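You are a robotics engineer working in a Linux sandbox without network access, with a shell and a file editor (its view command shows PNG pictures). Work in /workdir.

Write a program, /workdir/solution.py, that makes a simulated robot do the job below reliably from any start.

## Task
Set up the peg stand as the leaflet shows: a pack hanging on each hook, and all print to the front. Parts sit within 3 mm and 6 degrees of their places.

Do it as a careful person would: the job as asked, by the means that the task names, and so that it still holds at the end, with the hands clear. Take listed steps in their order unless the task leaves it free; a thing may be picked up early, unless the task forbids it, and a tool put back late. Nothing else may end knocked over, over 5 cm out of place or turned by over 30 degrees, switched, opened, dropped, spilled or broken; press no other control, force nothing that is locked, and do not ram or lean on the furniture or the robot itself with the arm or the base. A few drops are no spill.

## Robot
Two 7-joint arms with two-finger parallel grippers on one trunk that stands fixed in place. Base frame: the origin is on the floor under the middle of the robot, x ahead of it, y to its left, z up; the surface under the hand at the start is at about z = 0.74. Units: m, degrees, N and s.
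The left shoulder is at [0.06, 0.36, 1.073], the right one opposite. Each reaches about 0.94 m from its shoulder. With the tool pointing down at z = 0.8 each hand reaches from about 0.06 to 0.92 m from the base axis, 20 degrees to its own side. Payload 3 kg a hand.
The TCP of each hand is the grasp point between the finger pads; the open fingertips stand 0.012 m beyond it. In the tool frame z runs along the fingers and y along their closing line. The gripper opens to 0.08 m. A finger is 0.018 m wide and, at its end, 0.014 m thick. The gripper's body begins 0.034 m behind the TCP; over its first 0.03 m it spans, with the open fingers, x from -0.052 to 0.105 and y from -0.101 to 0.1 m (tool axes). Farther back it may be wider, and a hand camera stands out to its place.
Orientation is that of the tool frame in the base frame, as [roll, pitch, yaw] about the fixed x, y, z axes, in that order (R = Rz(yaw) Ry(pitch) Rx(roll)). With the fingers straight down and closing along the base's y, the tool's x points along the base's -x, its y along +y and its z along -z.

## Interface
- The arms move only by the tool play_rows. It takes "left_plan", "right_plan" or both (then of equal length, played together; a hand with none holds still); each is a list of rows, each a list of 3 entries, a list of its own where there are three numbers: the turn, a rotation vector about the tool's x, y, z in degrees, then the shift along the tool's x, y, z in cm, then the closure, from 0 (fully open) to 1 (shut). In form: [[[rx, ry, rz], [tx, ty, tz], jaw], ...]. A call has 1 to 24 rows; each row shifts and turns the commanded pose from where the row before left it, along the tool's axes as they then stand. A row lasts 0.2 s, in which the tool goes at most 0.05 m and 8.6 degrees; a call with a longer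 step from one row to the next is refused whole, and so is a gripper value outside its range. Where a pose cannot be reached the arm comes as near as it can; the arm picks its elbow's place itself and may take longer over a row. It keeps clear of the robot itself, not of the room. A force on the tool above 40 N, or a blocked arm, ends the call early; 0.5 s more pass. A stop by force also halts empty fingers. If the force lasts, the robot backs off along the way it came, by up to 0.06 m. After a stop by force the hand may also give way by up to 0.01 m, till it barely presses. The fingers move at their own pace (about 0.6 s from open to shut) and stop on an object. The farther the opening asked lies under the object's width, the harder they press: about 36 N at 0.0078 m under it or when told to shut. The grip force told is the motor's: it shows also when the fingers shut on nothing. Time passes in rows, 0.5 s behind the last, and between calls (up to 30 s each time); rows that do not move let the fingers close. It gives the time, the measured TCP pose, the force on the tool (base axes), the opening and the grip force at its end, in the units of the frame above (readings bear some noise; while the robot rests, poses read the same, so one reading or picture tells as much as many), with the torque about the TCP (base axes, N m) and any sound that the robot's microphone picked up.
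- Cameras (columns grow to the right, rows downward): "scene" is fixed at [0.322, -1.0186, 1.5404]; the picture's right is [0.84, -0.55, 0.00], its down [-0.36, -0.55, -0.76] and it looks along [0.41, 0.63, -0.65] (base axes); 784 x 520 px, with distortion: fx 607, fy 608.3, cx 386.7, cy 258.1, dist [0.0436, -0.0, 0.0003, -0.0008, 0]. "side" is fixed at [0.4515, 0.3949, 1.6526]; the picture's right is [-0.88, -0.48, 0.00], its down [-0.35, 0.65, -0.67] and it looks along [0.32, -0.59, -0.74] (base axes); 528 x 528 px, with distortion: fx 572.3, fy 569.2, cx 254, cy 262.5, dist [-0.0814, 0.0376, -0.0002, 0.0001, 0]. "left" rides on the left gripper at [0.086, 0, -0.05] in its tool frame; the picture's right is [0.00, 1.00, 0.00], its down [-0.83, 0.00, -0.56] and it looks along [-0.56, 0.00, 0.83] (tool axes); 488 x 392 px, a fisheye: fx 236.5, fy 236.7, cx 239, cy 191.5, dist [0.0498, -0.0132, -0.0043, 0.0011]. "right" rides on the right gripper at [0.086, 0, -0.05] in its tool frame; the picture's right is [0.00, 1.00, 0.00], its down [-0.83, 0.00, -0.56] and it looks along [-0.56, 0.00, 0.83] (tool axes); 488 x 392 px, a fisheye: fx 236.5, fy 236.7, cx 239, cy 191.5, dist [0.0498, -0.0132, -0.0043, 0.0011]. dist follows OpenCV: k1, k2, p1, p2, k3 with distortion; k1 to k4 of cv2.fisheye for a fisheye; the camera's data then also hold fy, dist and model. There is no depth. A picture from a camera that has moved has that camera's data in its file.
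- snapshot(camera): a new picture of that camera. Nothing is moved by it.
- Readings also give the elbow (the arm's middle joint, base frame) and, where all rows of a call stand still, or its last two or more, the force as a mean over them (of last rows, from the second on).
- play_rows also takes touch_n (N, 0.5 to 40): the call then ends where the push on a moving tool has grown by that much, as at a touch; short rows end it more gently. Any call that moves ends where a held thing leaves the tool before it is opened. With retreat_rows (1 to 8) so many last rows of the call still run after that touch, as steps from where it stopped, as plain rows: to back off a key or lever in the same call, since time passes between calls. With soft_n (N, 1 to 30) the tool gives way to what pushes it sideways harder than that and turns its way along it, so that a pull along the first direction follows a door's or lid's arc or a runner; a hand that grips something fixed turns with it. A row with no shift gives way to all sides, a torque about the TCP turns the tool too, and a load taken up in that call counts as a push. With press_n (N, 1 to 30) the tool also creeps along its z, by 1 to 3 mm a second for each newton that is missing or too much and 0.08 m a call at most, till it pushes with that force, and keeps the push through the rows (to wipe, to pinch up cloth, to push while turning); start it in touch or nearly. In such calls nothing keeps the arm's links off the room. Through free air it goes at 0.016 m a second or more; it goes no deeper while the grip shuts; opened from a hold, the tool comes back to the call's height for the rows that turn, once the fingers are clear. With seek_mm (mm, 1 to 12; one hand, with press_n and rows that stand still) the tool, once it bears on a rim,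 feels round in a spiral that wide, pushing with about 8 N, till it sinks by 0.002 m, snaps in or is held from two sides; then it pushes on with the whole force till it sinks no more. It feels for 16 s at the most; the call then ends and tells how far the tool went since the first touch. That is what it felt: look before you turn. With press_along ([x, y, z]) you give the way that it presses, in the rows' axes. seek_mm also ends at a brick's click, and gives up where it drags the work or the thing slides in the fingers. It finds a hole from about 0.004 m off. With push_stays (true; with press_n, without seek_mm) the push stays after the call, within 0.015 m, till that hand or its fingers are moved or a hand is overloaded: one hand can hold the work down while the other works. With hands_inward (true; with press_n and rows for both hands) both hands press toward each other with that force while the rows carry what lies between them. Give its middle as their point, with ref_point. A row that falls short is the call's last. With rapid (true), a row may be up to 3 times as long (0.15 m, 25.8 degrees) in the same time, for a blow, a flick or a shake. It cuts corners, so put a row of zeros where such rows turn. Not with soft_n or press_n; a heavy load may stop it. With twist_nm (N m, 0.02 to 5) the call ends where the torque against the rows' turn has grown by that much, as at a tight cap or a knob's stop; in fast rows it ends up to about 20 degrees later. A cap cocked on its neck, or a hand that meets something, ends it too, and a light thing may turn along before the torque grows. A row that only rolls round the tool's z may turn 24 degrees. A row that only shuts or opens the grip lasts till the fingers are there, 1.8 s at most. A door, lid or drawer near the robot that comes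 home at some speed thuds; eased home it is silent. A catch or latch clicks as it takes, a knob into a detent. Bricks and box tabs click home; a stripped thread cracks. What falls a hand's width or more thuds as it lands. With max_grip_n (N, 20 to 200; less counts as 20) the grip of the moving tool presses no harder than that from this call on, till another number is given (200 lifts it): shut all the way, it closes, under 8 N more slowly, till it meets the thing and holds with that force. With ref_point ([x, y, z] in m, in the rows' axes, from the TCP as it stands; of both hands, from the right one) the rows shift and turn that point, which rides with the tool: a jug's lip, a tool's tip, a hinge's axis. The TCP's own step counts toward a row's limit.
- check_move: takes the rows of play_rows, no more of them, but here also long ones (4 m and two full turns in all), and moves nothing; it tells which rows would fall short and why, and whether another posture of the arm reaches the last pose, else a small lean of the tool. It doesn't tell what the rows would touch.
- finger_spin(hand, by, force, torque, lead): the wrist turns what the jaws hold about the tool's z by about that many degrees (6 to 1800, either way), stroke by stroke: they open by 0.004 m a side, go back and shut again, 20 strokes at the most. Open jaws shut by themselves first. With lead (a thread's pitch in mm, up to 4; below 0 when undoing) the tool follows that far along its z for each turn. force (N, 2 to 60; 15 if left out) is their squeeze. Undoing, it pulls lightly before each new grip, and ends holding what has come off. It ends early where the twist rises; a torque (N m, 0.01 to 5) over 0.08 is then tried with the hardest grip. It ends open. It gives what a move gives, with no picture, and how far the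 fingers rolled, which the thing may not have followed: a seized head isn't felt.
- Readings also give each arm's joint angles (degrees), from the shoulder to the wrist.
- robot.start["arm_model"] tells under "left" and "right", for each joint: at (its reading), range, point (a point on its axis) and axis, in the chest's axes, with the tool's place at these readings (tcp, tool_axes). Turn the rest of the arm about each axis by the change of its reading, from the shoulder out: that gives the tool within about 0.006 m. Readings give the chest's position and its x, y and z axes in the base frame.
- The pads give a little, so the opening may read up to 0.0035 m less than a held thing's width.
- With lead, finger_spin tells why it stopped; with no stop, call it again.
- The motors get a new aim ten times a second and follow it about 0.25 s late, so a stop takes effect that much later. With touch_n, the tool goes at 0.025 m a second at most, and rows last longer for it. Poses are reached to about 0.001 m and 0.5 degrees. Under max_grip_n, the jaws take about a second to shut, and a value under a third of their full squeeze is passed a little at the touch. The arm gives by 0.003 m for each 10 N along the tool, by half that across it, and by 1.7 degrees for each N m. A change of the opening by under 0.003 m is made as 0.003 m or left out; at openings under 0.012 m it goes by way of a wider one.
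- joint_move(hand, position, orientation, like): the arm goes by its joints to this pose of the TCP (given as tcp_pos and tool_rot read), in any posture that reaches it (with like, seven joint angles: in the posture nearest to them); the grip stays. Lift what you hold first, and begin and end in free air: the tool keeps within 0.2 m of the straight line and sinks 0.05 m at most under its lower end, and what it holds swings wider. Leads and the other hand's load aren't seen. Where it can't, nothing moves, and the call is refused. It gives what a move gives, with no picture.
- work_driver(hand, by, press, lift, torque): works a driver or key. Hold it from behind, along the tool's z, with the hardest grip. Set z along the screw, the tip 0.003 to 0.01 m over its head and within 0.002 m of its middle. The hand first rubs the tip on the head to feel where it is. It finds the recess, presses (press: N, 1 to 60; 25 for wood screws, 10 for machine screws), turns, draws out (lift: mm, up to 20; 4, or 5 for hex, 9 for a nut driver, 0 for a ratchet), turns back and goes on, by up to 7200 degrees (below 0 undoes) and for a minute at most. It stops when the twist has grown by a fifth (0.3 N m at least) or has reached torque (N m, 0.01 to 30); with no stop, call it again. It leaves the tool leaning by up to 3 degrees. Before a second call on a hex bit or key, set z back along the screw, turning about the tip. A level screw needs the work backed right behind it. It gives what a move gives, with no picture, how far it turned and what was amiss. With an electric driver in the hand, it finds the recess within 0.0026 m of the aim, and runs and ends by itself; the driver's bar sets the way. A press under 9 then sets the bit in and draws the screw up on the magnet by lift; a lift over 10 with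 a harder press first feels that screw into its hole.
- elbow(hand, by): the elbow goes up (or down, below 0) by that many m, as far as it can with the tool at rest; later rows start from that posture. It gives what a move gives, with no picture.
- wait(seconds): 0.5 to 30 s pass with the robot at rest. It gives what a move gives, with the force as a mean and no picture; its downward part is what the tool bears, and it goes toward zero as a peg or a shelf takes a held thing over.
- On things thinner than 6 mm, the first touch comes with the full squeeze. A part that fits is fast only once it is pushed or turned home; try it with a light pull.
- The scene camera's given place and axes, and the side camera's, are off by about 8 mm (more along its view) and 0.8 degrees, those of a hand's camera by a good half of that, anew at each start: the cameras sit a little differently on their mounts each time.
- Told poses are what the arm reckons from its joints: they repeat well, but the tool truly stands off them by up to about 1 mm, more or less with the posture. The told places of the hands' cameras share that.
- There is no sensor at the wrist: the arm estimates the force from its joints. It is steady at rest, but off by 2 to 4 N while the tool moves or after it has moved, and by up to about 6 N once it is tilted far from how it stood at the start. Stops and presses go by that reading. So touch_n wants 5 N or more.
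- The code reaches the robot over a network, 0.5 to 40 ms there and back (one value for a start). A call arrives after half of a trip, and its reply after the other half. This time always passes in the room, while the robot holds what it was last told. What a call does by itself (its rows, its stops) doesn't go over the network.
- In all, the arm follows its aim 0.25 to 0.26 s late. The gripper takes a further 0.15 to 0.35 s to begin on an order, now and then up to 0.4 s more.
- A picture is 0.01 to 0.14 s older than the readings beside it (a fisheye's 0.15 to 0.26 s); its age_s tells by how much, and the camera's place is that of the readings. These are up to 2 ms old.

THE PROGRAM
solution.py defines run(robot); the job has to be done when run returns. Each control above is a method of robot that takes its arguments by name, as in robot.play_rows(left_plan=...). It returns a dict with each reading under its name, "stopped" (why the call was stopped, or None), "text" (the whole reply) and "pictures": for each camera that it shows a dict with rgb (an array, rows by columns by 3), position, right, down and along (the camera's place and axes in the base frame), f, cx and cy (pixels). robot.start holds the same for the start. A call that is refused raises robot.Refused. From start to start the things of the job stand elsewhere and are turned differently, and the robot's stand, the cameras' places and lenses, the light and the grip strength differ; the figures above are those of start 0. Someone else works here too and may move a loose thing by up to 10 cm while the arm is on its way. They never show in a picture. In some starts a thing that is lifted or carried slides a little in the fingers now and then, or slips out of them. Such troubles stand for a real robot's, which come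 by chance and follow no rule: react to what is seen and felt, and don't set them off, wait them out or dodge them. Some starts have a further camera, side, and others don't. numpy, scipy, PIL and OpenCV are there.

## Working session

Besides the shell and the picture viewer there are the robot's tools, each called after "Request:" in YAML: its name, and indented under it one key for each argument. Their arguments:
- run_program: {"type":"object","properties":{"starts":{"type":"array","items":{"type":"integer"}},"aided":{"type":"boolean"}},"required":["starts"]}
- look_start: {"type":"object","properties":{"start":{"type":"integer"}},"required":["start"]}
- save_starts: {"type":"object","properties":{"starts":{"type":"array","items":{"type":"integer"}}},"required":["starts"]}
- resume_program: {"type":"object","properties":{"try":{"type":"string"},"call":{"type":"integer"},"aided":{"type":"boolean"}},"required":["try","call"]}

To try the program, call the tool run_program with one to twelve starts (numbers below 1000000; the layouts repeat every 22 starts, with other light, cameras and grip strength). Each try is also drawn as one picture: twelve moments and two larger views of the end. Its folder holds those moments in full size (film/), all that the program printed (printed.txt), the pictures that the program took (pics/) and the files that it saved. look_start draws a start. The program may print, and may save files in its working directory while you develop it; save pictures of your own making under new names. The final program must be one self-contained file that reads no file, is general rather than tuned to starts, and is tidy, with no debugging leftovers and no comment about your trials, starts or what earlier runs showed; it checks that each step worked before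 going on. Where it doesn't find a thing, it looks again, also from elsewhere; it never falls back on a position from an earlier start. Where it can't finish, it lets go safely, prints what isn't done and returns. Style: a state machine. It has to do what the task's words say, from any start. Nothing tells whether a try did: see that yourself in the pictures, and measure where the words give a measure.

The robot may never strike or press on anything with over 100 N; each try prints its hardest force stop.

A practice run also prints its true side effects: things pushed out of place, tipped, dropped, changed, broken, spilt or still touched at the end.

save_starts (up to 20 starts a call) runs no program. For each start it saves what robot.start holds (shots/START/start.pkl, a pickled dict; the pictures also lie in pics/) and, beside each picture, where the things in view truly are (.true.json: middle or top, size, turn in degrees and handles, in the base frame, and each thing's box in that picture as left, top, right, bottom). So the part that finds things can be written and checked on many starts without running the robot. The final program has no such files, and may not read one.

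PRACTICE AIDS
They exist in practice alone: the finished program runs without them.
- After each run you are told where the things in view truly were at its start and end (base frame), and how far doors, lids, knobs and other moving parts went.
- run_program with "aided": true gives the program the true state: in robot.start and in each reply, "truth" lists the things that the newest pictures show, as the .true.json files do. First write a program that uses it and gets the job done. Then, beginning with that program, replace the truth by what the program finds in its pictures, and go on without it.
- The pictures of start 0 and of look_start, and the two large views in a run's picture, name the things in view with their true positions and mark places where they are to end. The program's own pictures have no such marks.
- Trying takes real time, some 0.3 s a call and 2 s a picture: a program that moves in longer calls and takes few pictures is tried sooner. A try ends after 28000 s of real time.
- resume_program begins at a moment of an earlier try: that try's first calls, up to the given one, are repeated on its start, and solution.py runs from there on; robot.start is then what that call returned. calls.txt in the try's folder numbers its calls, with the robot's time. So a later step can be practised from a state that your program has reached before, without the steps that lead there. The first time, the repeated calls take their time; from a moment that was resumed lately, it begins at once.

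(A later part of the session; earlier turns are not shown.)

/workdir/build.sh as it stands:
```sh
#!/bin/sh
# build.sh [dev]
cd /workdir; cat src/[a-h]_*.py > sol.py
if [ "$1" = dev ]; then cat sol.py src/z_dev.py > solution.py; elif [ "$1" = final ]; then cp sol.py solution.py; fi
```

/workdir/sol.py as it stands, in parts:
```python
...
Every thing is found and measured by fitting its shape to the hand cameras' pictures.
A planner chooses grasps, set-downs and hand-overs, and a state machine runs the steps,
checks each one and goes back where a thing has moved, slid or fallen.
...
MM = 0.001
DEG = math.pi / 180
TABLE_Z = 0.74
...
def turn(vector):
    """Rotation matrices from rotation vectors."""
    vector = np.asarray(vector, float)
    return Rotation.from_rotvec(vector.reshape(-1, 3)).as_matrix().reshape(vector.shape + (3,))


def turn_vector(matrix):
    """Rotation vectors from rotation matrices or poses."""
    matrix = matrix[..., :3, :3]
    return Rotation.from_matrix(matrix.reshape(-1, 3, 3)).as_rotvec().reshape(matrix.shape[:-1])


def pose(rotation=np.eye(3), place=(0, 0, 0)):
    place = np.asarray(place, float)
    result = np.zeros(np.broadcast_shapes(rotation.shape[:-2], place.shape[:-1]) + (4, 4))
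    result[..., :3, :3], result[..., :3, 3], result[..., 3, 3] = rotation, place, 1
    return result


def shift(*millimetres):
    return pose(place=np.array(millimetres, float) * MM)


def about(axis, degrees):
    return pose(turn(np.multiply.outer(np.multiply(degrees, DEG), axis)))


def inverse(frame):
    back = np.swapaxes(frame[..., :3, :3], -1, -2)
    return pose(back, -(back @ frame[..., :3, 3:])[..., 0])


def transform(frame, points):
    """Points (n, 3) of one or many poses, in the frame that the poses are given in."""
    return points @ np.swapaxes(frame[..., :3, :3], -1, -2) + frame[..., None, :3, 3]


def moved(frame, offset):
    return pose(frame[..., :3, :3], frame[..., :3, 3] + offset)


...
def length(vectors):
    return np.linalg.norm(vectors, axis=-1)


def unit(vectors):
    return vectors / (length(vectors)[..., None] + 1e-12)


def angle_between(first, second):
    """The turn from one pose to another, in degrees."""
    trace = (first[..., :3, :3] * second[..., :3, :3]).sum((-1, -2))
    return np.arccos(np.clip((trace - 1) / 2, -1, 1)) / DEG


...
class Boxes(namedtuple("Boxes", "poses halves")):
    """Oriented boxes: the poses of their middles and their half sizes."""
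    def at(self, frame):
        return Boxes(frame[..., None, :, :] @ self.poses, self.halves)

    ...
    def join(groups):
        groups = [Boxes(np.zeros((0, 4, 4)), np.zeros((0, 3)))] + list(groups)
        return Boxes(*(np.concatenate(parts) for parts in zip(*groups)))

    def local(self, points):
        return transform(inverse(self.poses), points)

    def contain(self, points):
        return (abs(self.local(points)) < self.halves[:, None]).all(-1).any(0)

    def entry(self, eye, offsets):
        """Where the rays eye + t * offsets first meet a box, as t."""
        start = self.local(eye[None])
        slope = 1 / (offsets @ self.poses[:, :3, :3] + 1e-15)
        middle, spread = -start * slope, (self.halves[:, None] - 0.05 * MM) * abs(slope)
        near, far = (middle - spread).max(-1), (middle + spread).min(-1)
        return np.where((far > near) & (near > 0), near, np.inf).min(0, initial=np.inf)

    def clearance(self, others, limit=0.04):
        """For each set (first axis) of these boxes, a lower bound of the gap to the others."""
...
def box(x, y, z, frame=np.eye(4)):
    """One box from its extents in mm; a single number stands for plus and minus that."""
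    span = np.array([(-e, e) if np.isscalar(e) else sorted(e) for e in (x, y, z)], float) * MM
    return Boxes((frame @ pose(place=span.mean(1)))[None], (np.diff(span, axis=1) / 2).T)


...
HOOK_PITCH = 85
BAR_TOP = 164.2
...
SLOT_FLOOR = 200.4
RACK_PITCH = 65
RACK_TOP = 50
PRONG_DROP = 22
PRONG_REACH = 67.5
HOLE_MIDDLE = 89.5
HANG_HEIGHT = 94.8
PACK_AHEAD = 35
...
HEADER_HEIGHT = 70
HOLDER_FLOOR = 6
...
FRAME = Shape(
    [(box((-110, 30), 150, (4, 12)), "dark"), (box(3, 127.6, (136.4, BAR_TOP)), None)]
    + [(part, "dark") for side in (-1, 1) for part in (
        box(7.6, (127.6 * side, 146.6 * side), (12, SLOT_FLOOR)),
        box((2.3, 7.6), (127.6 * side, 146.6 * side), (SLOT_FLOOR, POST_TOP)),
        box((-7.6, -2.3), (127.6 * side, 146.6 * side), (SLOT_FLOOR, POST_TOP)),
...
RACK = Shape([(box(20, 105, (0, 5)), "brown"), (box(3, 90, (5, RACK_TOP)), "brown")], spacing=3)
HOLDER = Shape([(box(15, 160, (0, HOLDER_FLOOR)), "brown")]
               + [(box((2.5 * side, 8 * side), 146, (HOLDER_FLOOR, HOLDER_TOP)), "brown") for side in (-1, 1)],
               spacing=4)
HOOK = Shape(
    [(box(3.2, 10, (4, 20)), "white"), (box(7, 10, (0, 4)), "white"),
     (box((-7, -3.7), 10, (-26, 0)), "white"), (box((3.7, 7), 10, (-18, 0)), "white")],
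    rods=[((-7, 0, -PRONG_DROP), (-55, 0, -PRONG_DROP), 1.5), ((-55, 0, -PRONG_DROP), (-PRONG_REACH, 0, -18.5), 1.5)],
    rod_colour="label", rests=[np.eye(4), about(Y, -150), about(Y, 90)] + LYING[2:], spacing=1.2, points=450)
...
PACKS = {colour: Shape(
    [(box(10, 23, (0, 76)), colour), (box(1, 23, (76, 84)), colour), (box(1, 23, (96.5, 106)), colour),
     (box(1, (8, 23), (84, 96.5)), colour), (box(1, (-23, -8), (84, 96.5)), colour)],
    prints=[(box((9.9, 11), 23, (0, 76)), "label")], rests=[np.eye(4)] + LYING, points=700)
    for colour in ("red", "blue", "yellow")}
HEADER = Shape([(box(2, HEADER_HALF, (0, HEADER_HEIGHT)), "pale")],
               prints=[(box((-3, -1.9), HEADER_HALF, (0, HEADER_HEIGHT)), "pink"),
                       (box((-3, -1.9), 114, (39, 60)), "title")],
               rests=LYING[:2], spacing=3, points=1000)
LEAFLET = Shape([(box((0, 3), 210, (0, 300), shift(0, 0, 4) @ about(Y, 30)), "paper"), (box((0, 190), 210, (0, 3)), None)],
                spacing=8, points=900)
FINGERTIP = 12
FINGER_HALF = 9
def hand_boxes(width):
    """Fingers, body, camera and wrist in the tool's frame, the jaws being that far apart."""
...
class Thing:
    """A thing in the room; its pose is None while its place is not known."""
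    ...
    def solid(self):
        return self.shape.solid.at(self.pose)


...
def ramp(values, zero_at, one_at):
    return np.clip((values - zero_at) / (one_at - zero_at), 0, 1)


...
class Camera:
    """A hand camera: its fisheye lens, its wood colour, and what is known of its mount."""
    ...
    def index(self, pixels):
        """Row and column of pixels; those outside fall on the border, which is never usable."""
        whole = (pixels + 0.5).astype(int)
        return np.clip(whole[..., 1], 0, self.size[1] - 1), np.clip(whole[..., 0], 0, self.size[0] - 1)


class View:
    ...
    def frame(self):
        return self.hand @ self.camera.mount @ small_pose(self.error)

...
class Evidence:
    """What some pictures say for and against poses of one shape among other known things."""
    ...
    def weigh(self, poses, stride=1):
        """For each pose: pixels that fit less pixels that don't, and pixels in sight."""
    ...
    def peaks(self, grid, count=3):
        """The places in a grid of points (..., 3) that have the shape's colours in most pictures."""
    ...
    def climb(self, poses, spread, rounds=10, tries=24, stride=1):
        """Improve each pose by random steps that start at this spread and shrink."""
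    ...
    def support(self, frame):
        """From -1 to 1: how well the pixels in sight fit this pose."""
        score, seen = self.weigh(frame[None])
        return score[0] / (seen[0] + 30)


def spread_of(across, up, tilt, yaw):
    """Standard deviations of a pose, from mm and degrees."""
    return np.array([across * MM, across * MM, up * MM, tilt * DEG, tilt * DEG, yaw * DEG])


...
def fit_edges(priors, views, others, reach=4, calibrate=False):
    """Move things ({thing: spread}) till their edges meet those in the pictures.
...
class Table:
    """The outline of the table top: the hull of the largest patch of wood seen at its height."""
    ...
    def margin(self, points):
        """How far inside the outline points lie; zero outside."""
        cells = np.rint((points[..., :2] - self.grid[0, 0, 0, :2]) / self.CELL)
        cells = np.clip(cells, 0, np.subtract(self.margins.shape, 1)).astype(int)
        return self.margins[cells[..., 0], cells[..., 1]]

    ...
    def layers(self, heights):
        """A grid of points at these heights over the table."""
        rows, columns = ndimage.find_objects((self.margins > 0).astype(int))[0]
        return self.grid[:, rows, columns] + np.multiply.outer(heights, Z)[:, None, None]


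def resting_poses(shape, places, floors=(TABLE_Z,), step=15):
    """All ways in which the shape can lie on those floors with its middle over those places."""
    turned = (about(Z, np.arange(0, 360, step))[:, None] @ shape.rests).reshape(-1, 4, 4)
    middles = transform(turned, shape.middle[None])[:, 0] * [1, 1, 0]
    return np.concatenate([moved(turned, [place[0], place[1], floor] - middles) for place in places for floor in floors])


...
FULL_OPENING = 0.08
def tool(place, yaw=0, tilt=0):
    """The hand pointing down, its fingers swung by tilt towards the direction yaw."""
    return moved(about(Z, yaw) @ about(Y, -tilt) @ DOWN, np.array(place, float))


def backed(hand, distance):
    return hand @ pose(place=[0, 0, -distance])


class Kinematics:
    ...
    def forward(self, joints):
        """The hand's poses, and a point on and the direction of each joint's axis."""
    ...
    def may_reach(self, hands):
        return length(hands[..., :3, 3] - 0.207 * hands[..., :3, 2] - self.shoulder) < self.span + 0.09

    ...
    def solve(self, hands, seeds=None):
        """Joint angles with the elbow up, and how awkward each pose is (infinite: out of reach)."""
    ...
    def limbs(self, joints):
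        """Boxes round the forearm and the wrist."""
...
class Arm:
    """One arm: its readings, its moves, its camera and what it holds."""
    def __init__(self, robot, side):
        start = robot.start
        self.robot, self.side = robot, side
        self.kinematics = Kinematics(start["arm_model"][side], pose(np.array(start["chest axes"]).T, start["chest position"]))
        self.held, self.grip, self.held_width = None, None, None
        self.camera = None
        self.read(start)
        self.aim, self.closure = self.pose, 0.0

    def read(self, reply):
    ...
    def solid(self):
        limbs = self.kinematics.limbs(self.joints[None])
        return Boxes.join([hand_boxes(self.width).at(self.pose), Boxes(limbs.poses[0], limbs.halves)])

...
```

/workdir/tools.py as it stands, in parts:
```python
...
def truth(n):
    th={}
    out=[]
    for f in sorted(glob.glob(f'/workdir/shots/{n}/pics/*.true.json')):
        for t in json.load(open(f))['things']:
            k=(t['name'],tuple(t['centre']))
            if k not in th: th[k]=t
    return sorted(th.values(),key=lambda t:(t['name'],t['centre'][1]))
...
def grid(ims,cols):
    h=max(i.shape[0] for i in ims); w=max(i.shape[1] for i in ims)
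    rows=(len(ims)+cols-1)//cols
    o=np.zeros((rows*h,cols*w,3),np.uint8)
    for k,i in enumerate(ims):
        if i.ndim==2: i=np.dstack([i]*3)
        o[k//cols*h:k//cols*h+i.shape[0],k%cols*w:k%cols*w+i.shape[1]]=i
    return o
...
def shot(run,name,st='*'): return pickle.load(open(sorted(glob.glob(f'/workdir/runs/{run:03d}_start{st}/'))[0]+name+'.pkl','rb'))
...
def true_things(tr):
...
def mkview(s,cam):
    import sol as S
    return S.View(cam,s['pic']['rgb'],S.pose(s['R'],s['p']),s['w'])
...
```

```bash
cd /workdir; cat > src/e_scene.py <<'E'


# ---------------------------------------------------------------- the room as it is known

STILL = spread_of(8, 1, 1, 6)
FREE = spread_of(4, 4, 5, 5)
SURE = spread_of(2, 1, 0.3, 0.7)


class Scene:
    """All things, where they are, and where they are to go."""

    def __init__(self):
        self.table = None
        self.frame, self.leaflet = Thing("frame", FRAME), Thing("leaflet", LEAFLET)
        self.header, self.holder, self.rack = Thing("header", HEADER), Thing("holder", HOLDER), Thing("rack", RACK)
        self.hooks = [Thing("hook", HOOK) for _ in range(3)]
        self.packs = [Thing(f"{colour} pack", PACKS[colour]) for colour in ("red", "blue", "yellow")]
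        self.things = [self.frame, self.leaflet, self.header, self.holder, self.rack] + self.packs + self.hooks

    def known(self, *but):
        return [thing for thing in self.things if thing.pose is not None and thing not in but]

    def obstacles(self, *but):
        """The table, whatever may stand beside it, and the known things."""
        corners = self.table.layers(np.zeros(1))[0][[0, -1], [0, -1]] / MM
        (near, right, top), (far, left, _) = corners
        room = [box((near, far), (right, left), (0, top)), box((0, far), (left + 120, left + 500), (0, 2000))]
        return Boxes.join(room + [thing.solid for thing in self.known(*but)])

    def hook_place(self, slot):
        """Slots count from the left."""
        return self.frame.pose @ shift(0, (1 - slot) * HOOK_PITCH, BAR_TOP)

    def pack_place(self, slot):
        hook = self.hook_in(slot)
        side = (inverse(self.frame.pose) @ hook.pose)[1, 3] / MM if hook else (1 - slot) * HOOK_PITCH
        return self.frame.pose @ shift(-PACK_AHEAD, side, BAR_TOP - PRONG_DROP - 0.6 - HANG_HEIGHT)

    def header_place(self):
        return self.frame.pose @ shift(0, 0, SLOT_FLOOR)

    def rack_places(self, pitches):
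        seats = [self.rack.pose @ shift(0, k * RACK_PITCH, RACK_TOP) for k in pitches]
        return [seat @ about(Z, yaw) for seat in seats for yaw in (0, 180)]

    def hook_in(self, slot):
        return next((hook for hook in self.hooks if is_near(hook, self.hook_place(slot), 3, 6)), None)

    def hanging_slot(self, thing):
        """The slot on whose prong a pack is threaded, if any."""
        if thing in self.packs:
            for slot in range(3):
                x, y, z = (inverse(self.hook_place(slot)) @ thing.pose @ shift(0, 0, HOLE_MIDDLE))[:3, 3] / MM
                if -PRONG_REACH - 2 < x < 0 and abs(y) < 10 and abs(z + PRONG_DROP) < 12:
                    return slot
        return None

    def follow(self, thing, views, spread):
        """Measure a thing that is about where it was; tell whether it is really there."""
        others = self.known(thing)
        evidence, before = Evidence(thing.shape, views, others, self.table), thing.pose
        results = []
        for start in (before, evidence.climb(before[None], spread, tries=60)[0]):
            thing.pose = start
            met = fit_edges({thing: spread}, views, others)[thing]
            results.append((met + evidence.support(thing.pose), thing.pose))
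        merit, thing.pose = results[results[1][0] > results[0][0] + 0.04]
        if merit < 0.6:
            thing.pose = before
        return merit >= 0.6

    def is_missing(self, thing, views):
        """Whether the thing's place is well in sight and plainly doesn't show it."""
        (score,), (seen,) = Evidence(thing.shape, views, self.known(thing)).weigh(thing.pose[None])
        return seen > 250 and score < -0.25 * seen

    def likely_poses(self, thing):
        """Seats in which the thing may be, apart from standing or lying somewhere."""
        seats = [] if thing.last_pose is None else [thing.last_pose]
        if thing in self.hooks and self.rack.pose is not None:
            seats += self.rack_places(np.linspace(-1.3, 1.3, 27))
        if self.frame.pose is not None:
            if thing in self.hooks:
                seats += [self.frame.pose @ shift(0, y, BAR_TOP) for y in np.arange(-119, 120, 8.5)]
            if thing in self.packs:
                seats += [self.pack_place(slot) @ shift(x, 0, 0) for slot in range(3) for x in (-15, 0, 15)]
            if thing is self.header:
                seats.append(self.header_place())
        return np.array(seats).reshape(-1, 4, 4)

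    def find(self, thing, views):
        """Search the pictures for a thing in any pose; tell whether it was found."""
        shape, others = thing.shape, self.known(thing)
        evidence = Evidence(shape, views, others, self.table)
        tumbles = len(shape.rests) > 1
        heights = [0.008, 0.025, 0.045, 0.07, 0.11, 0.16] if tumbles else [0.005, shape.middle[2]]
        places = evidence.peaks(self.table.layers(np.array(heights)))
        floors = (TABLE_Z, TABLE_Z + 12 * MM) if tumbles else (TABLE_Z,)
        guesses = [resting_poses(shape, places, floors), self.likely_poses(thing)]
        if thing is self.header:
            guesses.append(resting_poses(shape, places, [TABLE_Z + HOLDER_FLOOR * MM], np.eye(4)[None]))
        reach = shape.radius / MM / 5
        best = self._refine(thing, evidence, np.concatenate(guesses),
                            spread_of(reach, 2, 5, 8) if tumbles else spread_of(reach, 0, 0, 8))
        if tumbles and best[0] < 1.1 and len(places):
            turns = pose(Rotation.random(1200, random_state=1).as_matrix())
            anyhow = np.concatenate([moved(turns, place - transform(turns, shape.middle[None])[:, 0]) for place in places])
            best = max(best, self._refine(thing, evidence, anyhow, spread_of(reach, reach, 10, 10)),
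                       key=lambda result: result[0] - 0.1 * (result is not best))
        thing.pose = best[1] if best[0] > 0.6 else None
        return thing.pose is not None

    def _refine(self, thing, evidence, guesses, spread):
        """The best fit that comes of some guesses, with its merit."""
        if not len(guesses):
            return 0, None
        views, others = [sight[0] for sight in evidence.sights], self.known(thing)
        climbed = evidence.climb(evidence.best(guesses, 8), spread, stride=2)
        scores = evidence.weigh(climbed)[0]
        results = [(0, None)]
        for candidate, score in zip(climbed[:4], scores):
            if score > max(0.6 * scores.max(), 30):
                thing.pose = candidate
                large = thing in (self.frame, self.leaflet)
                met = fit_edges({thing: np.maximum(spread, spread_of(5, 1, 0.3, 3))}, views, others, 8 if large else 3)[thing]
                results.append(((met + evidence.support(thing.pose)) * (score / scores.max()) ** 0.5, thing.pose))
        thing.pose = None
        return max(results, key=lambda result: result[0])


def is_near(thing, place, millimetres, degrees):
    return (thing.pose is not None and length(thing.pose[:3, 3] - place[:3, 3]) < millimetres * MM
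            and angle_between(thing.pose, place) < degrees)
E
cat > src/f_planner.py <<'E'


# ---------------------------------------------------------------- grasps

# pose: the hand in the thing's axes; width: of the thing there; opening: of the jaws before and after
Grasp = namedtuple("Grasp", "pose width opening cost")


def grasps_of(shape, closing, width, opening, spots, cost=0.0):
    """Grasps that close along an axis, from (TCP in mm, turn of the hand from above about that axis)."""
    first = Z if closing is not Z else -X
    pad = np.array(list(itertools.product(np.linspace(-8, 8, 9), (-1, 1), np.linspace(-9, 11.5, 11))))
    found = []
    for (place, angle), roll in itertools.product(spots, (1, -1)):
        way = -turn(closing * angle * DEG) @ first
        hand = pose(np.column_stack([np.cross(roll * closing, way), roll * closing, way]), np.array(place) * MM)
        touching = shape.blocks.contain(transform(hand, pad * [1, width / 2 - 0.3, 1] * MM)).mean()
        if touching > 0.04 and hand_boxes((width + 3) * MM).at(hand).clearance(shape.solid)[0] > 0.3 * MM:
            found.append(Grasp(hand, width * MM, opening * MM, cost + 1.2 * ramp(touching, 0.35, 0.04)))
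    return found


def leaning(x, y, z, degrees, back, axis):
    """A spot for grasps_of whose TCP lies so many mm short of the point x, y, z."""
    return np.array([x, y, z]) + back * turn(axis * degrees * DEG) @ Z, degrees


def cornered(height, degrees, axis):
    """A spot for grasps_of that puts the fingers' lowest corner at this height on the z axis."""
    corner = turn(axis * degrees * DEG) @ (FINGERTIP * Z - FINGER_HALF * np.sign(degrees) * np.cross(axis, Z))
    return height * Z + corner, degrees


def hook_grasps():
    tilts = (0, 10, -10, 20, -20, 30, -30, 40, -40, 50, -50, 60, -60)
    return (grasps_of(HOOK, Y, 20, 36, [cornered(8.8, tilt, Y) for tilt in tilts])
            + grasps_of(HOOK, X, 6.4, 24, [cornered(5.5, tilt, X) for tilt in tilts])
            + grasps_of(HOOK, Y, 20, 36, [leaning(0, 0, z, tilt, 7, Y) for z in (-12, 10)
                                          for tilt in (60, 90, -90, 120, 150, 180)], 0.3)
            + grasps_of(HOOK, X, 14, 30, [leaning(0, 0, -6, tilt, 5, X) for tilt in (60, -60, 90, -90, 120, -120)], 0.3))


def pack_grasps(shape):
    broad = [leaning(x * np.sign(tilt), 0, z, tilt, 7, Y) for tilt in (0, 15, -15, -22, 30, -30, -38, 45, -45, 60, -60, 90, -90)
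             for x, z in ((3, 74), (0, 71), (3, 60), (3, 42))]
    narrow = [leaning(0, -y * np.sign(tilt), z, tilt, 7, X) for tilt in (0, 22, -22, 45, -45, 65, -65, 90, -90)
              for y, z in ((0, 70), (10, 62), (10, 42))]
    return grasps_of(shape, Y, 46, 61, broad) + grasps_of(shape, X, 20, 40, narrow, 0.1)


def header_grasps():
    top = [((0, y, HEADER_HEIGHT - 6), tilt) for y in (0, 20, -20, 126, -126) for tilt in (0, 12, -12, 22, -22, 30, -30, 40, -40)]
    ends = [((0, side * 130, 35), -side * tilt) for side in (1, -1) for tilt in (60, 90, 120)]
    bottom = [((0, y, 6), 180 + tilt) for y in (100, -100) for tilt in (0, 30, -30)]
    flat = [((side * 10.6, y, 35), 90 + 90 * side) for side in (1, -1) for y in (75, -75, 105, -105)]
    pinches = [grasp._replace(cost=grasp.cost + 8 * abs(grasp.pose[1, 3]))
               for grasp in grasps_of(HEADER, X, 4, 30, top) + grasps_of(HEADER, X, 4, 30, ends + bottom, 0.5)]
    slanted = [grasp._replace(pose=moved(about(Y, -slant) @ pose(grasp.pose[:3, :3]), grasp.pose[:3, 3] + Z * 0.011),
                              cost=grasp.cost + 0.3 * slant)
               for grasp in pinches for slant in (4, 10, 13, 16) if grasp.pose[2, 2] < -0.8 and abs(grasp.pose[1, 3]) > 0.11]
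    return pinches + slanted + grasps_of(HEADER, Z, HEADER_HEIGHT, 80, flat)


# ---------------------------------------------------------------- planning

# way: the thing's poses from where it rests to where it is free; arms: 2 for a hand-over
Site = namedtuple("Site", "kind way cost")
Step = namedtuple("Step", "site arm grasp")

STAND_OFF = 0.06
REGRASP_COST = 3.0


def lifted(frame, *heights):
    return [frame] + [moved(frame, Z * height * MM) for height in heights]


def threading(hanging, depth=PACK_AHEAD):
    """A pack's poses from hanging that far in front of the bar, along the prong and over its tip."""
    rise = HANG_HEIGHT - HOLE_MIDDLE
    return [hanging] + [hanging @ shift(depth - ahead, 0, rise + up)
                        for ahead, up in ((depth, 0), (max(depth, 54), 0), (PRONG_REACH, 2.9), (PRONG_REACH + 14, 2.9))]


class Planner:
    """Chooses grasps, places to change them, paths and places to look from."""

    def __init__(self, scene, arms):
        self.scene, self.arms = scene, arms
        self.grasps = {HOOK: hook_grasps(), HEADER: header_grasps()}
        self.grasps.update(dict.fromkeys(PACKS.values(), pack_grasps(PACKS["red"])))
        self.shunned = []

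    def other(self, arm):
        return self.arms[1 - self.arms.index(arm)]

    # ---- sites

    def way_out(self, thing):
        slot = self.scene.hanging_slot(thing)
        if slot is None:
            return lifted(thing.pose, 36)
        depth = -(inverse(self.scene.frame.pose) @ thing.pose)[0, 3] / MM
        return [thing.pose] + threading(self.scene.pack_place(slot) @ shift(PACK_AHEAD - depth, 0, 0), depth)[1:]

    def free_spots(self, thing, count):
        """Roomy spots on the table, near the thing and the robot, and not near each other."""
        spots = self.scene.table.layers(np.zeros(1))[0, ::5, ::5].reshape(-1, 3)
        spots = spots[self.scene.table.margin(spots) > 0.085]
        solids = Boxes.join(other.solid for other in self.scene.known(thing))
        room = length(np.maximum(abs(solids.local(spots + 0.04 * Z)) - solids.halves[:, None], 0)).min(0)
        stretch = np.min([length(spots - arm.kinematics.shoulder) for arm in self.arms], axis=0)
        cost = (3 * ramp(room, 0.13, 0.03) + 2 * ramp(stretch, 0.66, 0.85) + 1.5 * length(spots - thing.middle)
                + ramp(self.scene.table.margin(spots), 0.14, 0.085) / 2)
        chosen = []
        for k in np.argsort(cost):
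            if len(chosen) < count and all(length(spots[k] - spot) > 0.1 for spot, _ in chosen):
                chosen.append((spots[k], cost[k]))
        return chosen

    def set_downs(self, thing, rests, count=3):
        scene, sites = self.scene, []
        for spot, cost in self.free_spots(thing, count):
            sites += [Site("table", lifted(place, 36), cost / 2)
                      for place in resting_poses(thing.shape, [spot], rests=rests, step=30)]
        if thing in scene.hooks and scene.rack.pose is not None:
            sites += [Site("rack", lifted(place, 36), 0.5) for place in scene.rack_places((-1, 0, 1))]
        solids = Boxes.join(other.solid for other in scene.known(thing) if other is not scene.rack)
        return [site for site in sites if thing.shape.solid.at(site.way[0]).clearance(solids)[0] > 0.015]

    def hand_overs(self, thing, upright):
        """Poses in the air over the table's near edge, between the arms."""
        near = self.scene.table.layers(np.zeros(1))[0, 0, 0, 0]
        turns = about(Z, [0]) if upright else np.array([
            about(Z, yaw) @ about(Y, pitch) @ about(X, roll)
            for yaw in (0, 90, 180, 270) for pitch, roll in [(p, 0) for p in range(0, 360, 45)] + [(0, r) for r in (45, 90, -45, -90)]])
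        places = [(near + x, y, TABLE_Z + z) for x, y, z in ((0.12, 0.03, 0.12), (0.12, 0.1, 0.2), (0.1, 0.0, 0.3))]
        poses = np.concatenate([moved(turns, place - transform(turns, thing.shape.middle[None])[:, 0]) for place in places])
        roomy = thing.shape.solid.at(poses).clearance(self.scene.obstacles(thing)) > 0.025
        return [Site("hand-over", [frame], 3 * (frame[2, 3] - TABLE_Z) + 0.5 * (1 - frame[2, 2])) for frame in poses[roomy]]

    # ---- costs

    def costs(self, arm, sites, grasps, obstacles):
        """For each site and grasp what speaks against it; infinite where it can't be done."""
        grips = np.array([grasp.pose for grasp in grasps])
        ways = np.array([[site.way[0], site.way[len(site.way) // 2], site.way[-1]] for site in sites])
        hands = (ways[:, None] @ grips[None, :, None]).reshape(-1, 3, 4, 4)
        hands = np.concatenate([hands, backed(hands[:, :1], STAND_OFF / 2), backed(hands[:, :1], STAND_OFF)], 1)
        which = np.tile(np.arange(len(grasps)), len(sites))
        tilt = np.arccos(np.clip(-hands[:, 0, 2, 2], -1, 1)) / DEG
        sight = unit(-np.array([0.086, 0, -0.05])) @ hands[:, 0, 2, :3].T
        cost = np.where(arm.kinematics.may_reach(hands).all(1) & (tilt < 66), 0.3 * (tilt / 45) ** 2 + 0.6 * (1 + sight), np.inf)
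        for opening in {grasp.opening for grasp in grasps}:
            boxes = hand_boxes(opening)
            for part, wanted, weight in ((slice(0, 6), 0.006, 0.4), (slice(6, None), 0.02, 1.2)):
                live = np.nonzero(np.isfinite(cost) & (np.array([grasp.opening for grasp in grasps])[which] == opening))[0]
                gap = Boxes(boxes.poses[part], boxes.halves[part]).at(hands[live].reshape(-1, 4, 4)).clearance(obstacles, wanted)
                gap = gap.reshape(-1, 5).min(1)
                cost[live] += np.where(gap > 0.5 * MM, weight * ramp(gap, wanted, 0) ** 2, np.inf)
        for k in (0, 2, 4):
            live = np.nonzero(np.isfinite(cost))[0]
            if len(live):
                joints, strain = arm.kinematics.solve(hands[live, k])
                cost[live] += strain * (1 if k == 0 else 0.25)
                cost[live[arm.kinematics.limbs(joints).clearance(obstacles) < 0.005]] = np.inf
        for shy_arm, hand in self.shunned:
            if shy_arm is arm:
                cost += 4 * ((length(hands[:, 0, :3, 3] - hand[:3, 3]) < 0.02) & (angle_between(hands[:, 0], hand) < 18))
        return cost.reshape(len(sites), -1) + np.array([site.cost for site in sites])[:, None]

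    @staticmethod
    def hands_clash(grasp, grasps):
        """Which grasps of the second hand would come too near a first hand with this grasp."""
        first = Boxes.join(hand_boxes(grasp.opening).at(backed(grasp.pose, back)) for back in (0, 0.03))
        poses = np.array([hand_boxes(other.opening).at(backed(other.pose, back)).poses for other in grasps for back in (0, 0.03)])
        gap = Boxes(poses, hand_boxes(0).halves).clearance(first).reshape(-1, 2).min(1)
        return np.where(gap > 0.005, ramp(gap, 0.03, 0), np.inf)

    # ---- the order of grasps

    def route(self, thing, goals):
        """The cheapest steps that bring a thing to one of the goals; each names the grasp taken there."""
        holder = next((arm for arm in self.arms if arm.held is thing), None)
        grasps = list(self.grasps[thing.shape])
        obstacles = self.scene.obstacles(thing)
        if holder:
            grasps.append(Grasp(inverse(holder.grip), holder.held_width, holder.opening, 0.0))
        own = np.array([grasp.cost for grasp in grasps])
        fit = np.array([0.0 if self.suits_goal(thing, grasp) else np.inf for grasp in grasps])
        finish = {arm: self.costs(arm, goals, grasps, obstacles) + fit for arm in self.arms}
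        if holder:
            own[-1] = np.inf
            reached = {(holder, len(grasps) - 1): (0.0, [])}
        else:
            origin = Site("origin", self.way_out(thing), 0.0)
            reached = {(arm, g): (cost + own[g], [Step(origin, arm, grasps[g])])
                       for arm in self.arms for g, cost in enumerate(self.costs(arm, [origin], grasps, obstacles)[0])
                       if np.isfinite(cost)}
        stops, best = [], (np.inf, None)
        for depth in range(4):
            for (arm, g), (cost, steps) in reached.items():
                goal = finish[arm][:, g].argmin()
                if cost + finish[arm][goal, g] < best[0]:
                    best = cost + finish[arm][goal, g], steps + [Step(goals[goal], arm, None)]
            if not reached or best[0] < min(cost for cost, _ in reached.values()) + REGRASP_COST + 2:
                break
            if depth < 2:
                sites = self.stops(thing, plain=depth == 0)
                if sites:
                    costs = {arm: self.costs(arm, sites, grasps, obstacles) for arm in self.arms}
                    stops += [(site, {arm: costs[arm][s] for arm in self.arms}) for s, site in enumerate(sites)]
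            reached = self.extend(reached, stops, grasps, own)
        return best[1]

    def suits_goal(self, thing, grasp):
        """The header is only put in from a grip at its middle, which keeps it level."""
        return thing is not self.scene.header or abs(grasp.pose[1, 3]) < 0.035 and abs(grasp.pose[0, 1]) > 0.99

    def stops(self, thing, plain):
        """Where the grasp can be changed: the plain ways, or the further ones."""
        if thing in self.scene.packs:
            return self.set_downs(thing, thing.shape.rests[:1]) if plain else self.set_downs(thing, thing.shape.rests[1:], 1)
        if thing is self.scene.header:
            upright = abs(thing.pose[2, 2]) > 0.9
            return self.hand_overs(thing, upright) if plain or upright else []
        return self.set_downs(thing, thing.shape.rests[2:], 1) if plain else self.hand_overs(thing, False)

    def extend(self, reached, stops, grasps, own):
        """All grasps that can be had by one more change, each with its cheapest steps."""
        further, clashes = {}, {}
        for site, costs in stops:
            arrivals = sorted(((cost + costs[arm][g], arm.side, g, arm, steps) for (arm, g), (cost, steps) in reached.items()
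                               if np.isfinite(costs[arm][g])), key=lambda arrival: arrival[:3])
            for cost, _, g, arm, steps in arrivals[:12 if site.kind == "hand-over" else 1]:
                options = {taker: costs[taker] + own + cost + REGRASP_COST for taker in self.arms}
                if site.kind == "hand-over":
                    if g not in clashes:
                        clashes[g] = self.hands_clash(grasps[g], grasps)
                    options = {self.other(arm): options[self.other(arm)] + clashes[g]}
                for taker, totals in options.items():
                    for h in np.nonzero(np.isfinite(totals))[0]:
                        if totals[h] < further.get((taker, h), (np.inf,))[0]:
                            further[taker, h] = totals[h], steps + [Step(site, taker, grasps[h])]
        return further

    # ---- paths

    def moving_parts(self, arm):
        parts = [hand_boxes(arm.width)]
        return Boxes.join(parts + ([arm.held.shape.solid.at(arm.grip)] if arm.held else []))

    def surroundings(self, arm):
        return Boxes.join([self.scene.obstacles(arm.held), self.other(arm).solid])

    @staticmethod
    def corner_sets(start, goal, shoulder):
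        """Lists of corners between two places: short and low ones first, then random ones."""
        sets = [[]]
        for rise, style in itertools.product((0, 0.03, 0.07, 0.12, 0.18, 0.25), range(5)):
            a, b = (np.r_[end[:2], max(start[2], goal[2]) + rise] for end in (start, goal))
            inward = [end + unit((shoulder - end) * [1, 1, 0]) * 0.06 * (style - 2) for end in (a, b)]
            sets.append([[a, b], [a, np.r_[a[0], b[1:]], b], [a, np.r_[b[0], a[1:]], b], inward, inward][style])
        sets.sort(key=lambda corners: length(np.diff([start] + corners + [goal], axis=0)).sum())
        random = np.random.default_rng(0)
        return sets + [[end + random.normal(size=3) * [0.07, 0.1, 0.07] + [-0.05, 0, 0.1] for end in (start, goal)]
                       for _ in range(120)]

    def path(self, arm, goal):
        """Hand poses, close together, that lead to the goal clear of everything; None if there are none."""
        kinematics, start = arm.kinematics, arm.pose
        (end_joints,), _ = kinematics.solve(goal[None])
        parts, obstacles = self.moving_parts(arm), self.surroundings(arm)
        ends = parts.at(np.array([start, goal])).clearance(obstacles) - 2 * MM
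        ends_turn = turn_vector(np.array([start, goal]) @ inverse(kinematics.forward(np.array([arm.joints, end_joints]))[0]))
        turning = max(angle_between(start, goal) * DEG, abs(end_joints - arm.joints)[6]) * 0.12
        for corners in self.corner_sets(start[:3, 3], goal[:3, 3], kinematics.shoulder):
            places = np.array([start[:3, 3]] + corners + [goal[:3, 3]])
            legs = length(np.diff(places, axis=0)) + 1e-6
            shares = legs * ([0] + [1] * (len(legs) - 2) + [0] if corners else [1])
            shares /= shares.sum()
            counts = np.ceil(np.maximum(legs, shares * turning) / 0.015).astype(int) * ((legs > MM) | (shares > 0))
            along = np.concatenate([k + np.arange(1, n + 1) / n for k, n in enumerate(counts) if n])
            points = np.column_stack([np.interp(along, range(len(places)), column) for column in places.T])
            share = np.interp(along, range(len(places)), np.r_[0, np.cumsum(shares)])[:, None]
            seeds = arm.joints + share * (end_joints - arm.joints)
            hands = pose(turn(ends_turn[0] + share * (ends_turn[1] - ends_turn[0]))
                         @ kinematics.forward(seeds)[0][:, :3, :3], points)
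            gone = np.interp(along, range(len(places)), np.r_[0, np.cumsum(np.maximum(legs, shares * turning))])
            need = np.minimum(0.018, np.minimum(ends[0] + 0.15 * gone, ends[1] + 0.15 * (gone[-1] - gone)))
            if (parts.at(hands).clearance(obstacles) < need).any() or not self.stays_over_table(arm, hands):
                continue
            joints, strain = kinematics.solve(hands, seeds)
            loose = np.minimum(gone, gone[-1] - gone) < 0.03
            if (np.isfinite(strain) | loose).all() and (
                    (kinematics.limbs(joints).clearance(self.scene.obstacles(arm.held)) > 0) | loose).all():
                stops = (along % 1 == 0) | (np.arange(len(along)) % 2 == 1)
                return list(hands[stops])
        return None

    def stays_over_table(self, arm, hands):
        if not arm.held:
            return True
        margins = self.scene.table.margin(transform(hands @ arm.grip, arm.held.shape.middle[None])[:, 0])
        return margins.min() >= min(0.08, margins[0] - 0.01, margins[-1] - 0.01)

    # ---- places to look from

    def viewpoints(self, arm, points, distance, preference):
        """Hand poses that see these points, best first; preference costs the directions towards the camera."""
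        middle = points.mean(0)
        turns = np.array([tool((0, 0, 0), yaw, tilt) for yaw in range(0, 360, 20) for tilt in (-30, -10, 10, 28)])
        cameras = turns @ arm.camera.mount
        hands = np.concatenate([moved(turns, middle - cameras[:, :3, 2] * distance * scale - cameras[:, :3, 3])
                                for scale in (1, 1.35)])
        eyes = (hands @ arm.camera.mount)[:, :3, 3]
        obstacles = self.surroundings(arm)
        cost = arm.kinematics.solve(hands)[1] + preference(unit(eyes - middle)) + length(eyes - middle) / distance
        cost += 0.8 * length(hands[:, :3, 3] - arm.pose[:3, 3]) + angle_between(hands, arm.pose) / 400
        cost[self.moving_parts(arm).at(hands).clearance(obstacles) < 0.035] = np.inf
        for k in np.nonzero(np.isfinite(cost))[0]:
            cost[k] += 3 * (obstacles.entry(eyes[k], points - eyes[k]) < 0.85).mean()
        return [hands[k] for k in np.argsort(cost)[:6] if np.isfinite(cost[k])]
E
python3 - <<'E'
p='/workdir/src/c_vision.py'; s=open(p).read()
s=s[:s.index('def resting_poses')]+'''def resting_poses(shape, places, floors=(TABLE_Z,), rests=None, step=15):
    """All ways in which the shape can lie on those floors with its middle over those places."""
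    turned = (about(Z, np.arange(0, 360, step))[:, None] @ (shape.rests if rests is None else rests)).reshape(-1, 4, 4)
    middles = transform(turned, shape.middle[None])[:, 0] * [1, 1, 0]
    return np.array([moved(turned, [x, y, floor] - middles) for x, y, _ in places for floor in floors]).reshape(-1, 4, 4)
'''
open(p,'w').write(s)
p='/workdir/src/d_arm.py'; s=open(p).read()
s=s.replace("self.aim, self.closure = self.pose, 0.0","self.aim, self.closure, self.opening = self.pose, 0.0, FULL_OPENING")
open(p,'w').write(s)
E
./build.sh
cat > t_plan.py <<'E'
from tools import *
import sol as S, time, sys
class R: pass
def setup(n):
    r=R(); r.start=start(0); arms=[S.Arm(r,'left'),S.Arm(r,'right')]
    sc=S.Scene(); s=shot(8,'v2',22); cam=S.Camera(s['pic'],S.pose(s['R'],s['p']))
    for a in arms: a.camera=cam
    sc.table=S.Table([mkview(shot(8,v,22),cam) for v in 'v0 v1 v2 v3 v4'.split()]); hk=0
    for k,sh,T in true_things(truth(n)):
        if k=='hook': sc.hooks[hk].pose=T; hk+=1
        else: [t for t in sc.things if t.shape is sh][0].pose=T
    H=sc.header.pose; sc.holder.pose=H@S.shift(0,0,-6); sc.rack.pose=H@S.shift(-135,-30,-6)
    sc.table.grid[...,1]+=H[1,3]-0.03
    return sc,arms
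def gdesc(g):
    T=g.pose; return '%s(%s) from %s cam%s'%('xyz'[abs(T[:3,1]).argmax()],(T[:3,3]*1e3).round().astype(int),(-T[:3,2]).round(2),(T[:3,0]).round(1))
def desc(r):
    if r is None: return 'NONE'
    return ' | '.join(f"{s.site.kind}{s.site.way[0][:3,3].round(2) if s.site.kind!='origin' else ''} {s.arm.side[0]} "+(gdesc(s.grasp) if s.grasp else '') for s in r)
if __name__=='__main__':
  for n in map(int,sys.argv[1:]):
    sc,arms=setup(n); t=time.time(); P=S.Planner(sc,arms); print(n,[len(v) for v in P.grasps.values()],round(time.time()-t,1))
    free=[2,1,0]
    for h in sc.hooks:
        t=time.time(); r=P.route(h,[S.Site('hook',S.lifted(sc.hook_place(free[0]),36),0)]); print(' hook',round(time.time()-t,1),desc(r)); h.pose=sc.hook_place(free.pop(0))
    for k,p in enumerate(sc.packs):
        t=time.time(); r=P.route(p,[S.Site('pack',S.threading(sc.pack_place(k)),0)]); print(' pack',round(time.time()-t,1),desc(r)); p.pose=sc.pack_place(k)
    t=time.time(); r=P.route(sc.header,[S.Site('header',S.lifted(sc.header_place(),22),0)]); print(' head',round(time.time()-t,1),desc(r))
E
python3 t_plan.py 0 17
```

```text
0 [84, 192, 110, 110, 110] 0.2
 hook 0.1 origin r x([ 0 -4 20]) from [-0.    0.34  0.94] cam[ 0.  -0.9  0.3] | hook[ 0.8  -0.38  0.9 ] r 
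 hook 0.1 origin r x([ 0  2 20]) from [-0.   -0.5   0.87] cam[-0.   0.9  0.5] | hook[ 0.8 -0.3  0.9] r 
 hook 0.1 origin r x([ 0  2 20]) from [-0.   -0.5   0.87] cam[-0.   0.9  0.5] | hook[ 0.8  -0.21  0.9 ] r 
 pack 0.1 origin r y([-5  0 81]) from [-0.26 -0.    0.97] cam[ 1.  -0.   0.3] | pack[ 0.76 -0.21  0.79] r 
 pack 0.1 origin r y([-5  0 81]) from [-0.26 -0.    0.97] cam[ 1.  -0.   0.3] | pack[ 0.76 -0.3   0.79] r 
 pack 0.1 origin r y([-5  0 81]) from [-0.26 -0.    0.97] cam[ 1.  -0.   0.3] | pack[ 0.76 -0.38  0.79] r 
 head 1.6 origin l x([  0 126  64]) from [-0.    0.37  0.93] cam[ 0.  -0.9  0.4] | hand-over[0.62 0.1  0.91] r x([  0 -20  64]) from [-0.   -0.21  0.98] cam[ 0.  -1.  -0.2] | header[ 0.8  -0.3   0.94] r 
17 [84, 192, 110, 110, 110] 0.2
 hook 0.1 origin r x([ 0  7 19]) from [-0.   -0.17  0.98] cam[ 0.  -1.  -0.2] | hook[ 0.85 -0.29  0.9 ] r 
 hook 0.1 origin r y([ 2  0 24]) from [-0.5  -0.    0.87] cam[ 0.9 -0.   0.5] | hook[ 0.85 -0.2   0.9 ] r 
 hook 0.1 origin r y([-3  0 23]) from [-0.77 -0.    0.64] cam[ 0.6 -0.   0.8] | hook[ 0.85 -0.12  0.9 ] r 
 pack 0.1 origin r y([-5  0 81]) from [-0.26 -0.    0.97] cam[-1.   0.  -0.3] | pack[ 0.82 -0.12  0.79] r 
 pack 0.1 origin r y([-5  0 81]) from [-0.26 -0.    0.97] cam[ 1.  -0.   0.3] | pack[ 0.82 -0.2   0.79] r 
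 pack 0.1 origin r y([-5  0 81]) from [-0.26 -0.    0.97] cam[ 1.  -0.   0.3] | pack[ 0.82 -0.29  0.79] r 
 head 5.7 NONE
```

```bash
cd /workdir; cat > v1.py <<'E'
from t_plan import *
for n in (17,12):
  sc,arms=setup(n); P=S.Planner(sc,arms); G=P.grasps[S.HEADER]; ob=sc.obstacles(sc.header)
  for nm,site,arm in (('origin',S.Site('o',S.lifted(sc.header.pose,36),0),arms[0]),('goal',S.Site('h',S.lifted(sc.header_place(),22),0),arms[1])):
    c=P.costs(arm,[site],G,ob)[0]; print(n,nm,[(round(c[i],1),gdesc(G[i])) for i in np.argsort(c)[:3] if np.isfinite(c[i])])
    K=arm.kinematics
    H=site.way[0]@np.array([g.pose for g in G]); q,st=K.solve(H); sp=K.span-S.length(K.forward(q)[1][:,5]-K.shoulder); e=S.length(K.forward(q)[0][:,:3,3]-H[:,:3,3])
    for i in np.argsort(e-sp)[:4]: print('   ',gdesc(G[i]),round(sp[i]*1e3,1),round(e[i]*1e3,1),st[i])
E
python3 v1.py
```

```text
17 origin [(np.float64(0.9), 'x([  0 126  75]) from [-0.28 -0.    0.96] cam[0. 1. 0.]'), (np.float64(1.1), 'x([  0 126  75]) from [-0.22  0.21  0.95] cam[-0.  -1.   0.2]'), (np.float64(1.2), 'x([  0 126  75]) from [-0.21  0.37  0.9 ] cam[-0.1 -0.9  0.4]')]
    x([  0 126  75]) from [-0.27  0.21  0.94] cam[-0.1 -1.   0.2] 17.3 0.0 0.4246985719371238
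    x([  0 126  75]) from [-0.27  0.21  0.94] cam[ 0.1  1.  -0.2] 17.2 0.0 0.42530492667350783
    x([  0 126  75]) from [-0.28 -0.    0.96] cam[ 0. -1.  0.] 15.2 0.0 0.7559079751611947
    x([  0 126  75]) from [-0.28 -0.    0.96] cam[0. 1. 0.] 15.2 0.0 0.4943461540027996
17 goal [(np.float64(0.2), 'x([   0 -126   75]) from [-0.16 -0.37  0.91] cam[-0.1  0.9  0.4]'), (np.float64(0.2), 'x([   0 -126   75]) from [-0.21 -0.37  0.9 ] cam[-0.1  0.9  0.4]'), (np.float64(0.2), 'x([   0 -126   75]) from [-0.21  0.37  0.9 ] cam[-0.1 -0.9  0.4]')]
    z([-11  75  35]) from [-1. -0. -0.] cam[0. 1. 0.] 107.6 0.0 1.176032322825093
    z([-11  75  35]) from [-1. -0. -0.] cam[ 0. -1.  0.] 107.6 0.0 1.1756712773923454
    z([-11 105  35]) from [-1. -0. -0.] cam[0. 1. 0.] 99.6 0.0 1.0461740937560016
    z([-11 105  35]) from [-1. -0. -0.] cam[ 0. -1.  0.] 99.6 0.0 1.0456419654917712
12 origin [(np.float64(1.0), 'x([  0 126  75]) from [-0.27  0.21  0.94] cam[-0.1 -1.   0.2]'), (np.float64(1.2), 'x([  0 126  75]) from [-0.27  0.21  0.94] cam[ 0.1  1.  -0.2]'), (np.float64(1.3), 'x([  0 126  75]) from [-0.28 -0.    0.96] cam[0. 1. 0.]')]
    x([  0 126  75]) from [-0.27  0.21  0.94] cam[-0.1 -1.   0.2] 11.5 0.0 0.6154619595324586
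    x([  0 126  75]) from [-0.27  0.21  0.94] cam[ 0.1  1.  -0.2] 11.5 0.0 0.6161055273236581
    x([  0 126  75]) from [-0.26  0.37  0.89] cam[-0.1 -0.9  0.4] 11.1 0.0 0.6299764215728412
    x([  0 126  75]) from [-0.26  0.37  0.89] cam[ 0.1  0.9 -0.4] 11.1 0.0 0.6305276883341843
12 goal [(np.float64(0.2), 'x([   0 -126   75]) from [-0.16  0.37  0.91] cam[-0.1 -0.9  0.4]'), (np.float64(0.2), 'x([   0 -126   75]) from [-0.21 -0.37  0.9 ] cam[-0.1  0.9  0.4]'), (np.float64(0.2), 'x([   0 -126   75]) from [-0.21  0.37  0.9 ] cam[-0.1 -0.9  0.4]')]
    z([-11 105  35]) from [-1. -0. -0.] cam[ 0. -1.  0.] 103.2 17.4 inf
    z([-11 105  35]) from [-1. -0. -0.] cam[0. 1. 0.] 102.9 18.1 inf
    x([   0 -126   75]) from [-0.28 -0.    0.96] cam[0. 1. 0.] 60.6 0.0 0.0
    x([   0 -126   75]) from [-0.28 -0.    0.96] cam[ 0. -1.  0.] 60.6 0.0 0.0
```

```bash
cd /workdir; sed -i 's/for y in (0, 20, -20, 126, -126) for tilt in (0, 12, -12, 22, -22, 30, -30, 40, -40)\]/for y in (0, -25, -50, -70, 126, -126) for tilt in (0, 12, -12, 22, -22, 32, -32, 42)]/; s/abs(grasp.pose\[1, 3\]) < 0.035 and/abs(grasp.pose[1, 3]) < 0.08 and/' src/f_planner.py; ./build.sh; cat > v1.py <<'E'
from t_plan import *
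for n in (17,12,1):
  sc,arms=setup(n); P=S.Planner(sc,arms); G=[g for g in P.grasps[S.HEADER] if P.suits_goal(sc.header,g) and g.pose[1,0]<0]; ob=sc.obstacles(sc.header)
  site,arm=S.Site('h',S.lifted(sc.header_place(),22),0),arms[1]
  c=P.costs(arm,[site],G,ob)[0]; K=arm.kinematics
  H=site.way[-1]@np.array([g.pose for g in G]); q,st=K.solve(H); sp=K.span-S.length(K.forward(q)[1][:,5]-K.shoulder); e=S.length(K.forward(q)[0][:,:3,3]-H[:,:3,3])
  print(n,[(int(g.pose[1,3]*1e3),round(float(np.degrees(np.arcsin(g.pose[1,2])))),int((a-b)*1e3),round(float(cc),1)) for g,a,b,cc in zip(G,sp,e,c) if g.pose[1,2]>=0])
E
python3 v1.py; python3 t_plan.py 12 17 1 8 | grep -v hook
```

```text
17 [(0, 0, -112, inf), (0, 12, -64, inf), (-25, 0, -88, inf), (-25, 12, -41, inf), (-50, 0, -65, inf), (-50, 12, -21, inf), (-50, 22, 2, inf), (-50, 32, 5, inf), (-70, 0, -49, inf), (-70, 12, -7, inf), (-70, 22, 2, inf), (-70, 32, 4, inf), (-70, 42, 6, inf)]
12 [(0, 0, -65, inf), (0, 12, -21, inf), (-25, 0, -45, inf), (-25, 12, -5, inf), (-50, 0, -27, inf), (-50, 12, 0, inf), (-50, 22, 2, inf), (-50, 32, 3, inf), (-70, 0, -15, inf), (-70, 12, 0, inf), (-70, 22, 1, inf), (-70, 32, 1, inf), (-70, 42, 1, inf)]
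1 [(0, 0, 19, 0.7), (0, 12, 31, 0.5), (-25, 0, 25, 0.4), (-25, 12, 36, 0.4), (-50, 0, 31, 0.4), (-50, 12, 40, 0.4), (-50, 22, 46, 0.6), (-50, 32, 50, 0.8), (-70, 0, 35, 0.3), (-70, 12, 43, 0.4), (-70, 22, 48, 0.6), (-70, 32, 51, 0.8), (-70, 42, 53, 1.0)]
12 [84, 206, 110, 110, 110] 0.2
 pack 0.1 origin r y([-5  0 81]) from [-0.26 -0.    0.97] cam[ 1.  -0.   0.3] | pack[ 0.82 -0.16  0.79] r 
 pack 0.1 origin r y([-5  0 81]) from [-0.26 -0.    0.97] cam[ 1.  -0.   0.3] | pack[ 0.82 -0.25  0.79] r 
 pack 0.1 origin r y([-5  0 81]) from [-0.26 -0.    0.97] cam[ 1.  -0.   0.3] | pack[ 0.82 -0.34  0.79] r 
 head 5.6 NONE
17 [84, 206, 110, 110, 110] 0.2
 pack 0.1 origin r y([-5  0 81]) from [-0.26 -0.    0.97] cam[-1.   0.  -0.3] | pack[ 0.82 -0.12  0.79] r 
 pack 0.1 origin r y([-5  0 81]) from [-0.26 -0.    0.97] cam[ 1.  -0.   0.3] | pack[ 0.82 -0.2   0.79] r 
 pack 0.1 origin r y([-5  0 81]) from [-0.26 -0.    0.97] cam[ 1.  -0.   0.3] | pack[ 0.82 -0.29  0.79] r 
 head 6.0 NONE
1 [84, 206, 110, 110, 110] 0.2
 pack 0.1 origin r y([-5  0 81]) from [-0.26 -0.    0.97] cam[ 1.  -0.   0.3] | pack[ 0.76 -0.06  0.79] r 
 pack 0.1 origin r y([-6  0 80]) from [-0.37 -0.    0.93] cam[ 0.9 -0.   0.4] | pack[ 0.76 -0.15  0.79] r 
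 pack 1.1 origin r y([ 5  0 81]) from [ 0.26 -0.    0.97] cam[-1.   0.   0.3] | table[ 0.62 -0.43  0.74] r y([-5  0 81]) from [-0.26 -0.    0.97] cam[ 1.  -0.   0.3] | pack[ 0.76 -0.24  0.79] r 
 head 2.0 origin l x([  0 126  64]) from [-0. -0.  1.] cam[-0.  1.  0.] | hand-over[0.62 0.1  0.91] r x([  0 -25  64]) from [-0.   -0.53  0.85] cam[-0.   0.8  0.5] | header[ 0.8  -0.15  0.94] r 
8 [84, 206, 110, 110, 110] 0.2
 pack 0.1 origin r y([-5  0 81]) from [-0.26 -0.    0.97] cam[ 1.  -0.   0.3] | pack[ 0.76 -0.06  0.79] r 
 pack 0.1 origin r y([-5  0 81]) from [-0.26 -0.    0.97] cam[ 1.  -0.   0.3] | pack[ 0.76 -0.15  0.79] r 
 pack 0.0 NONE
 head 2.0 origin l x([  0 126  64]) from [-0. -0.  1.] cam[-0.  1.  0.] | hand-over[0.62 0.1  0.91] r x([  0 -25  64]) from [-0.   -0.53  0.85] cam[-0.   0.8  0.5] | header[ 0.8  -0.15  0.94] r 
```

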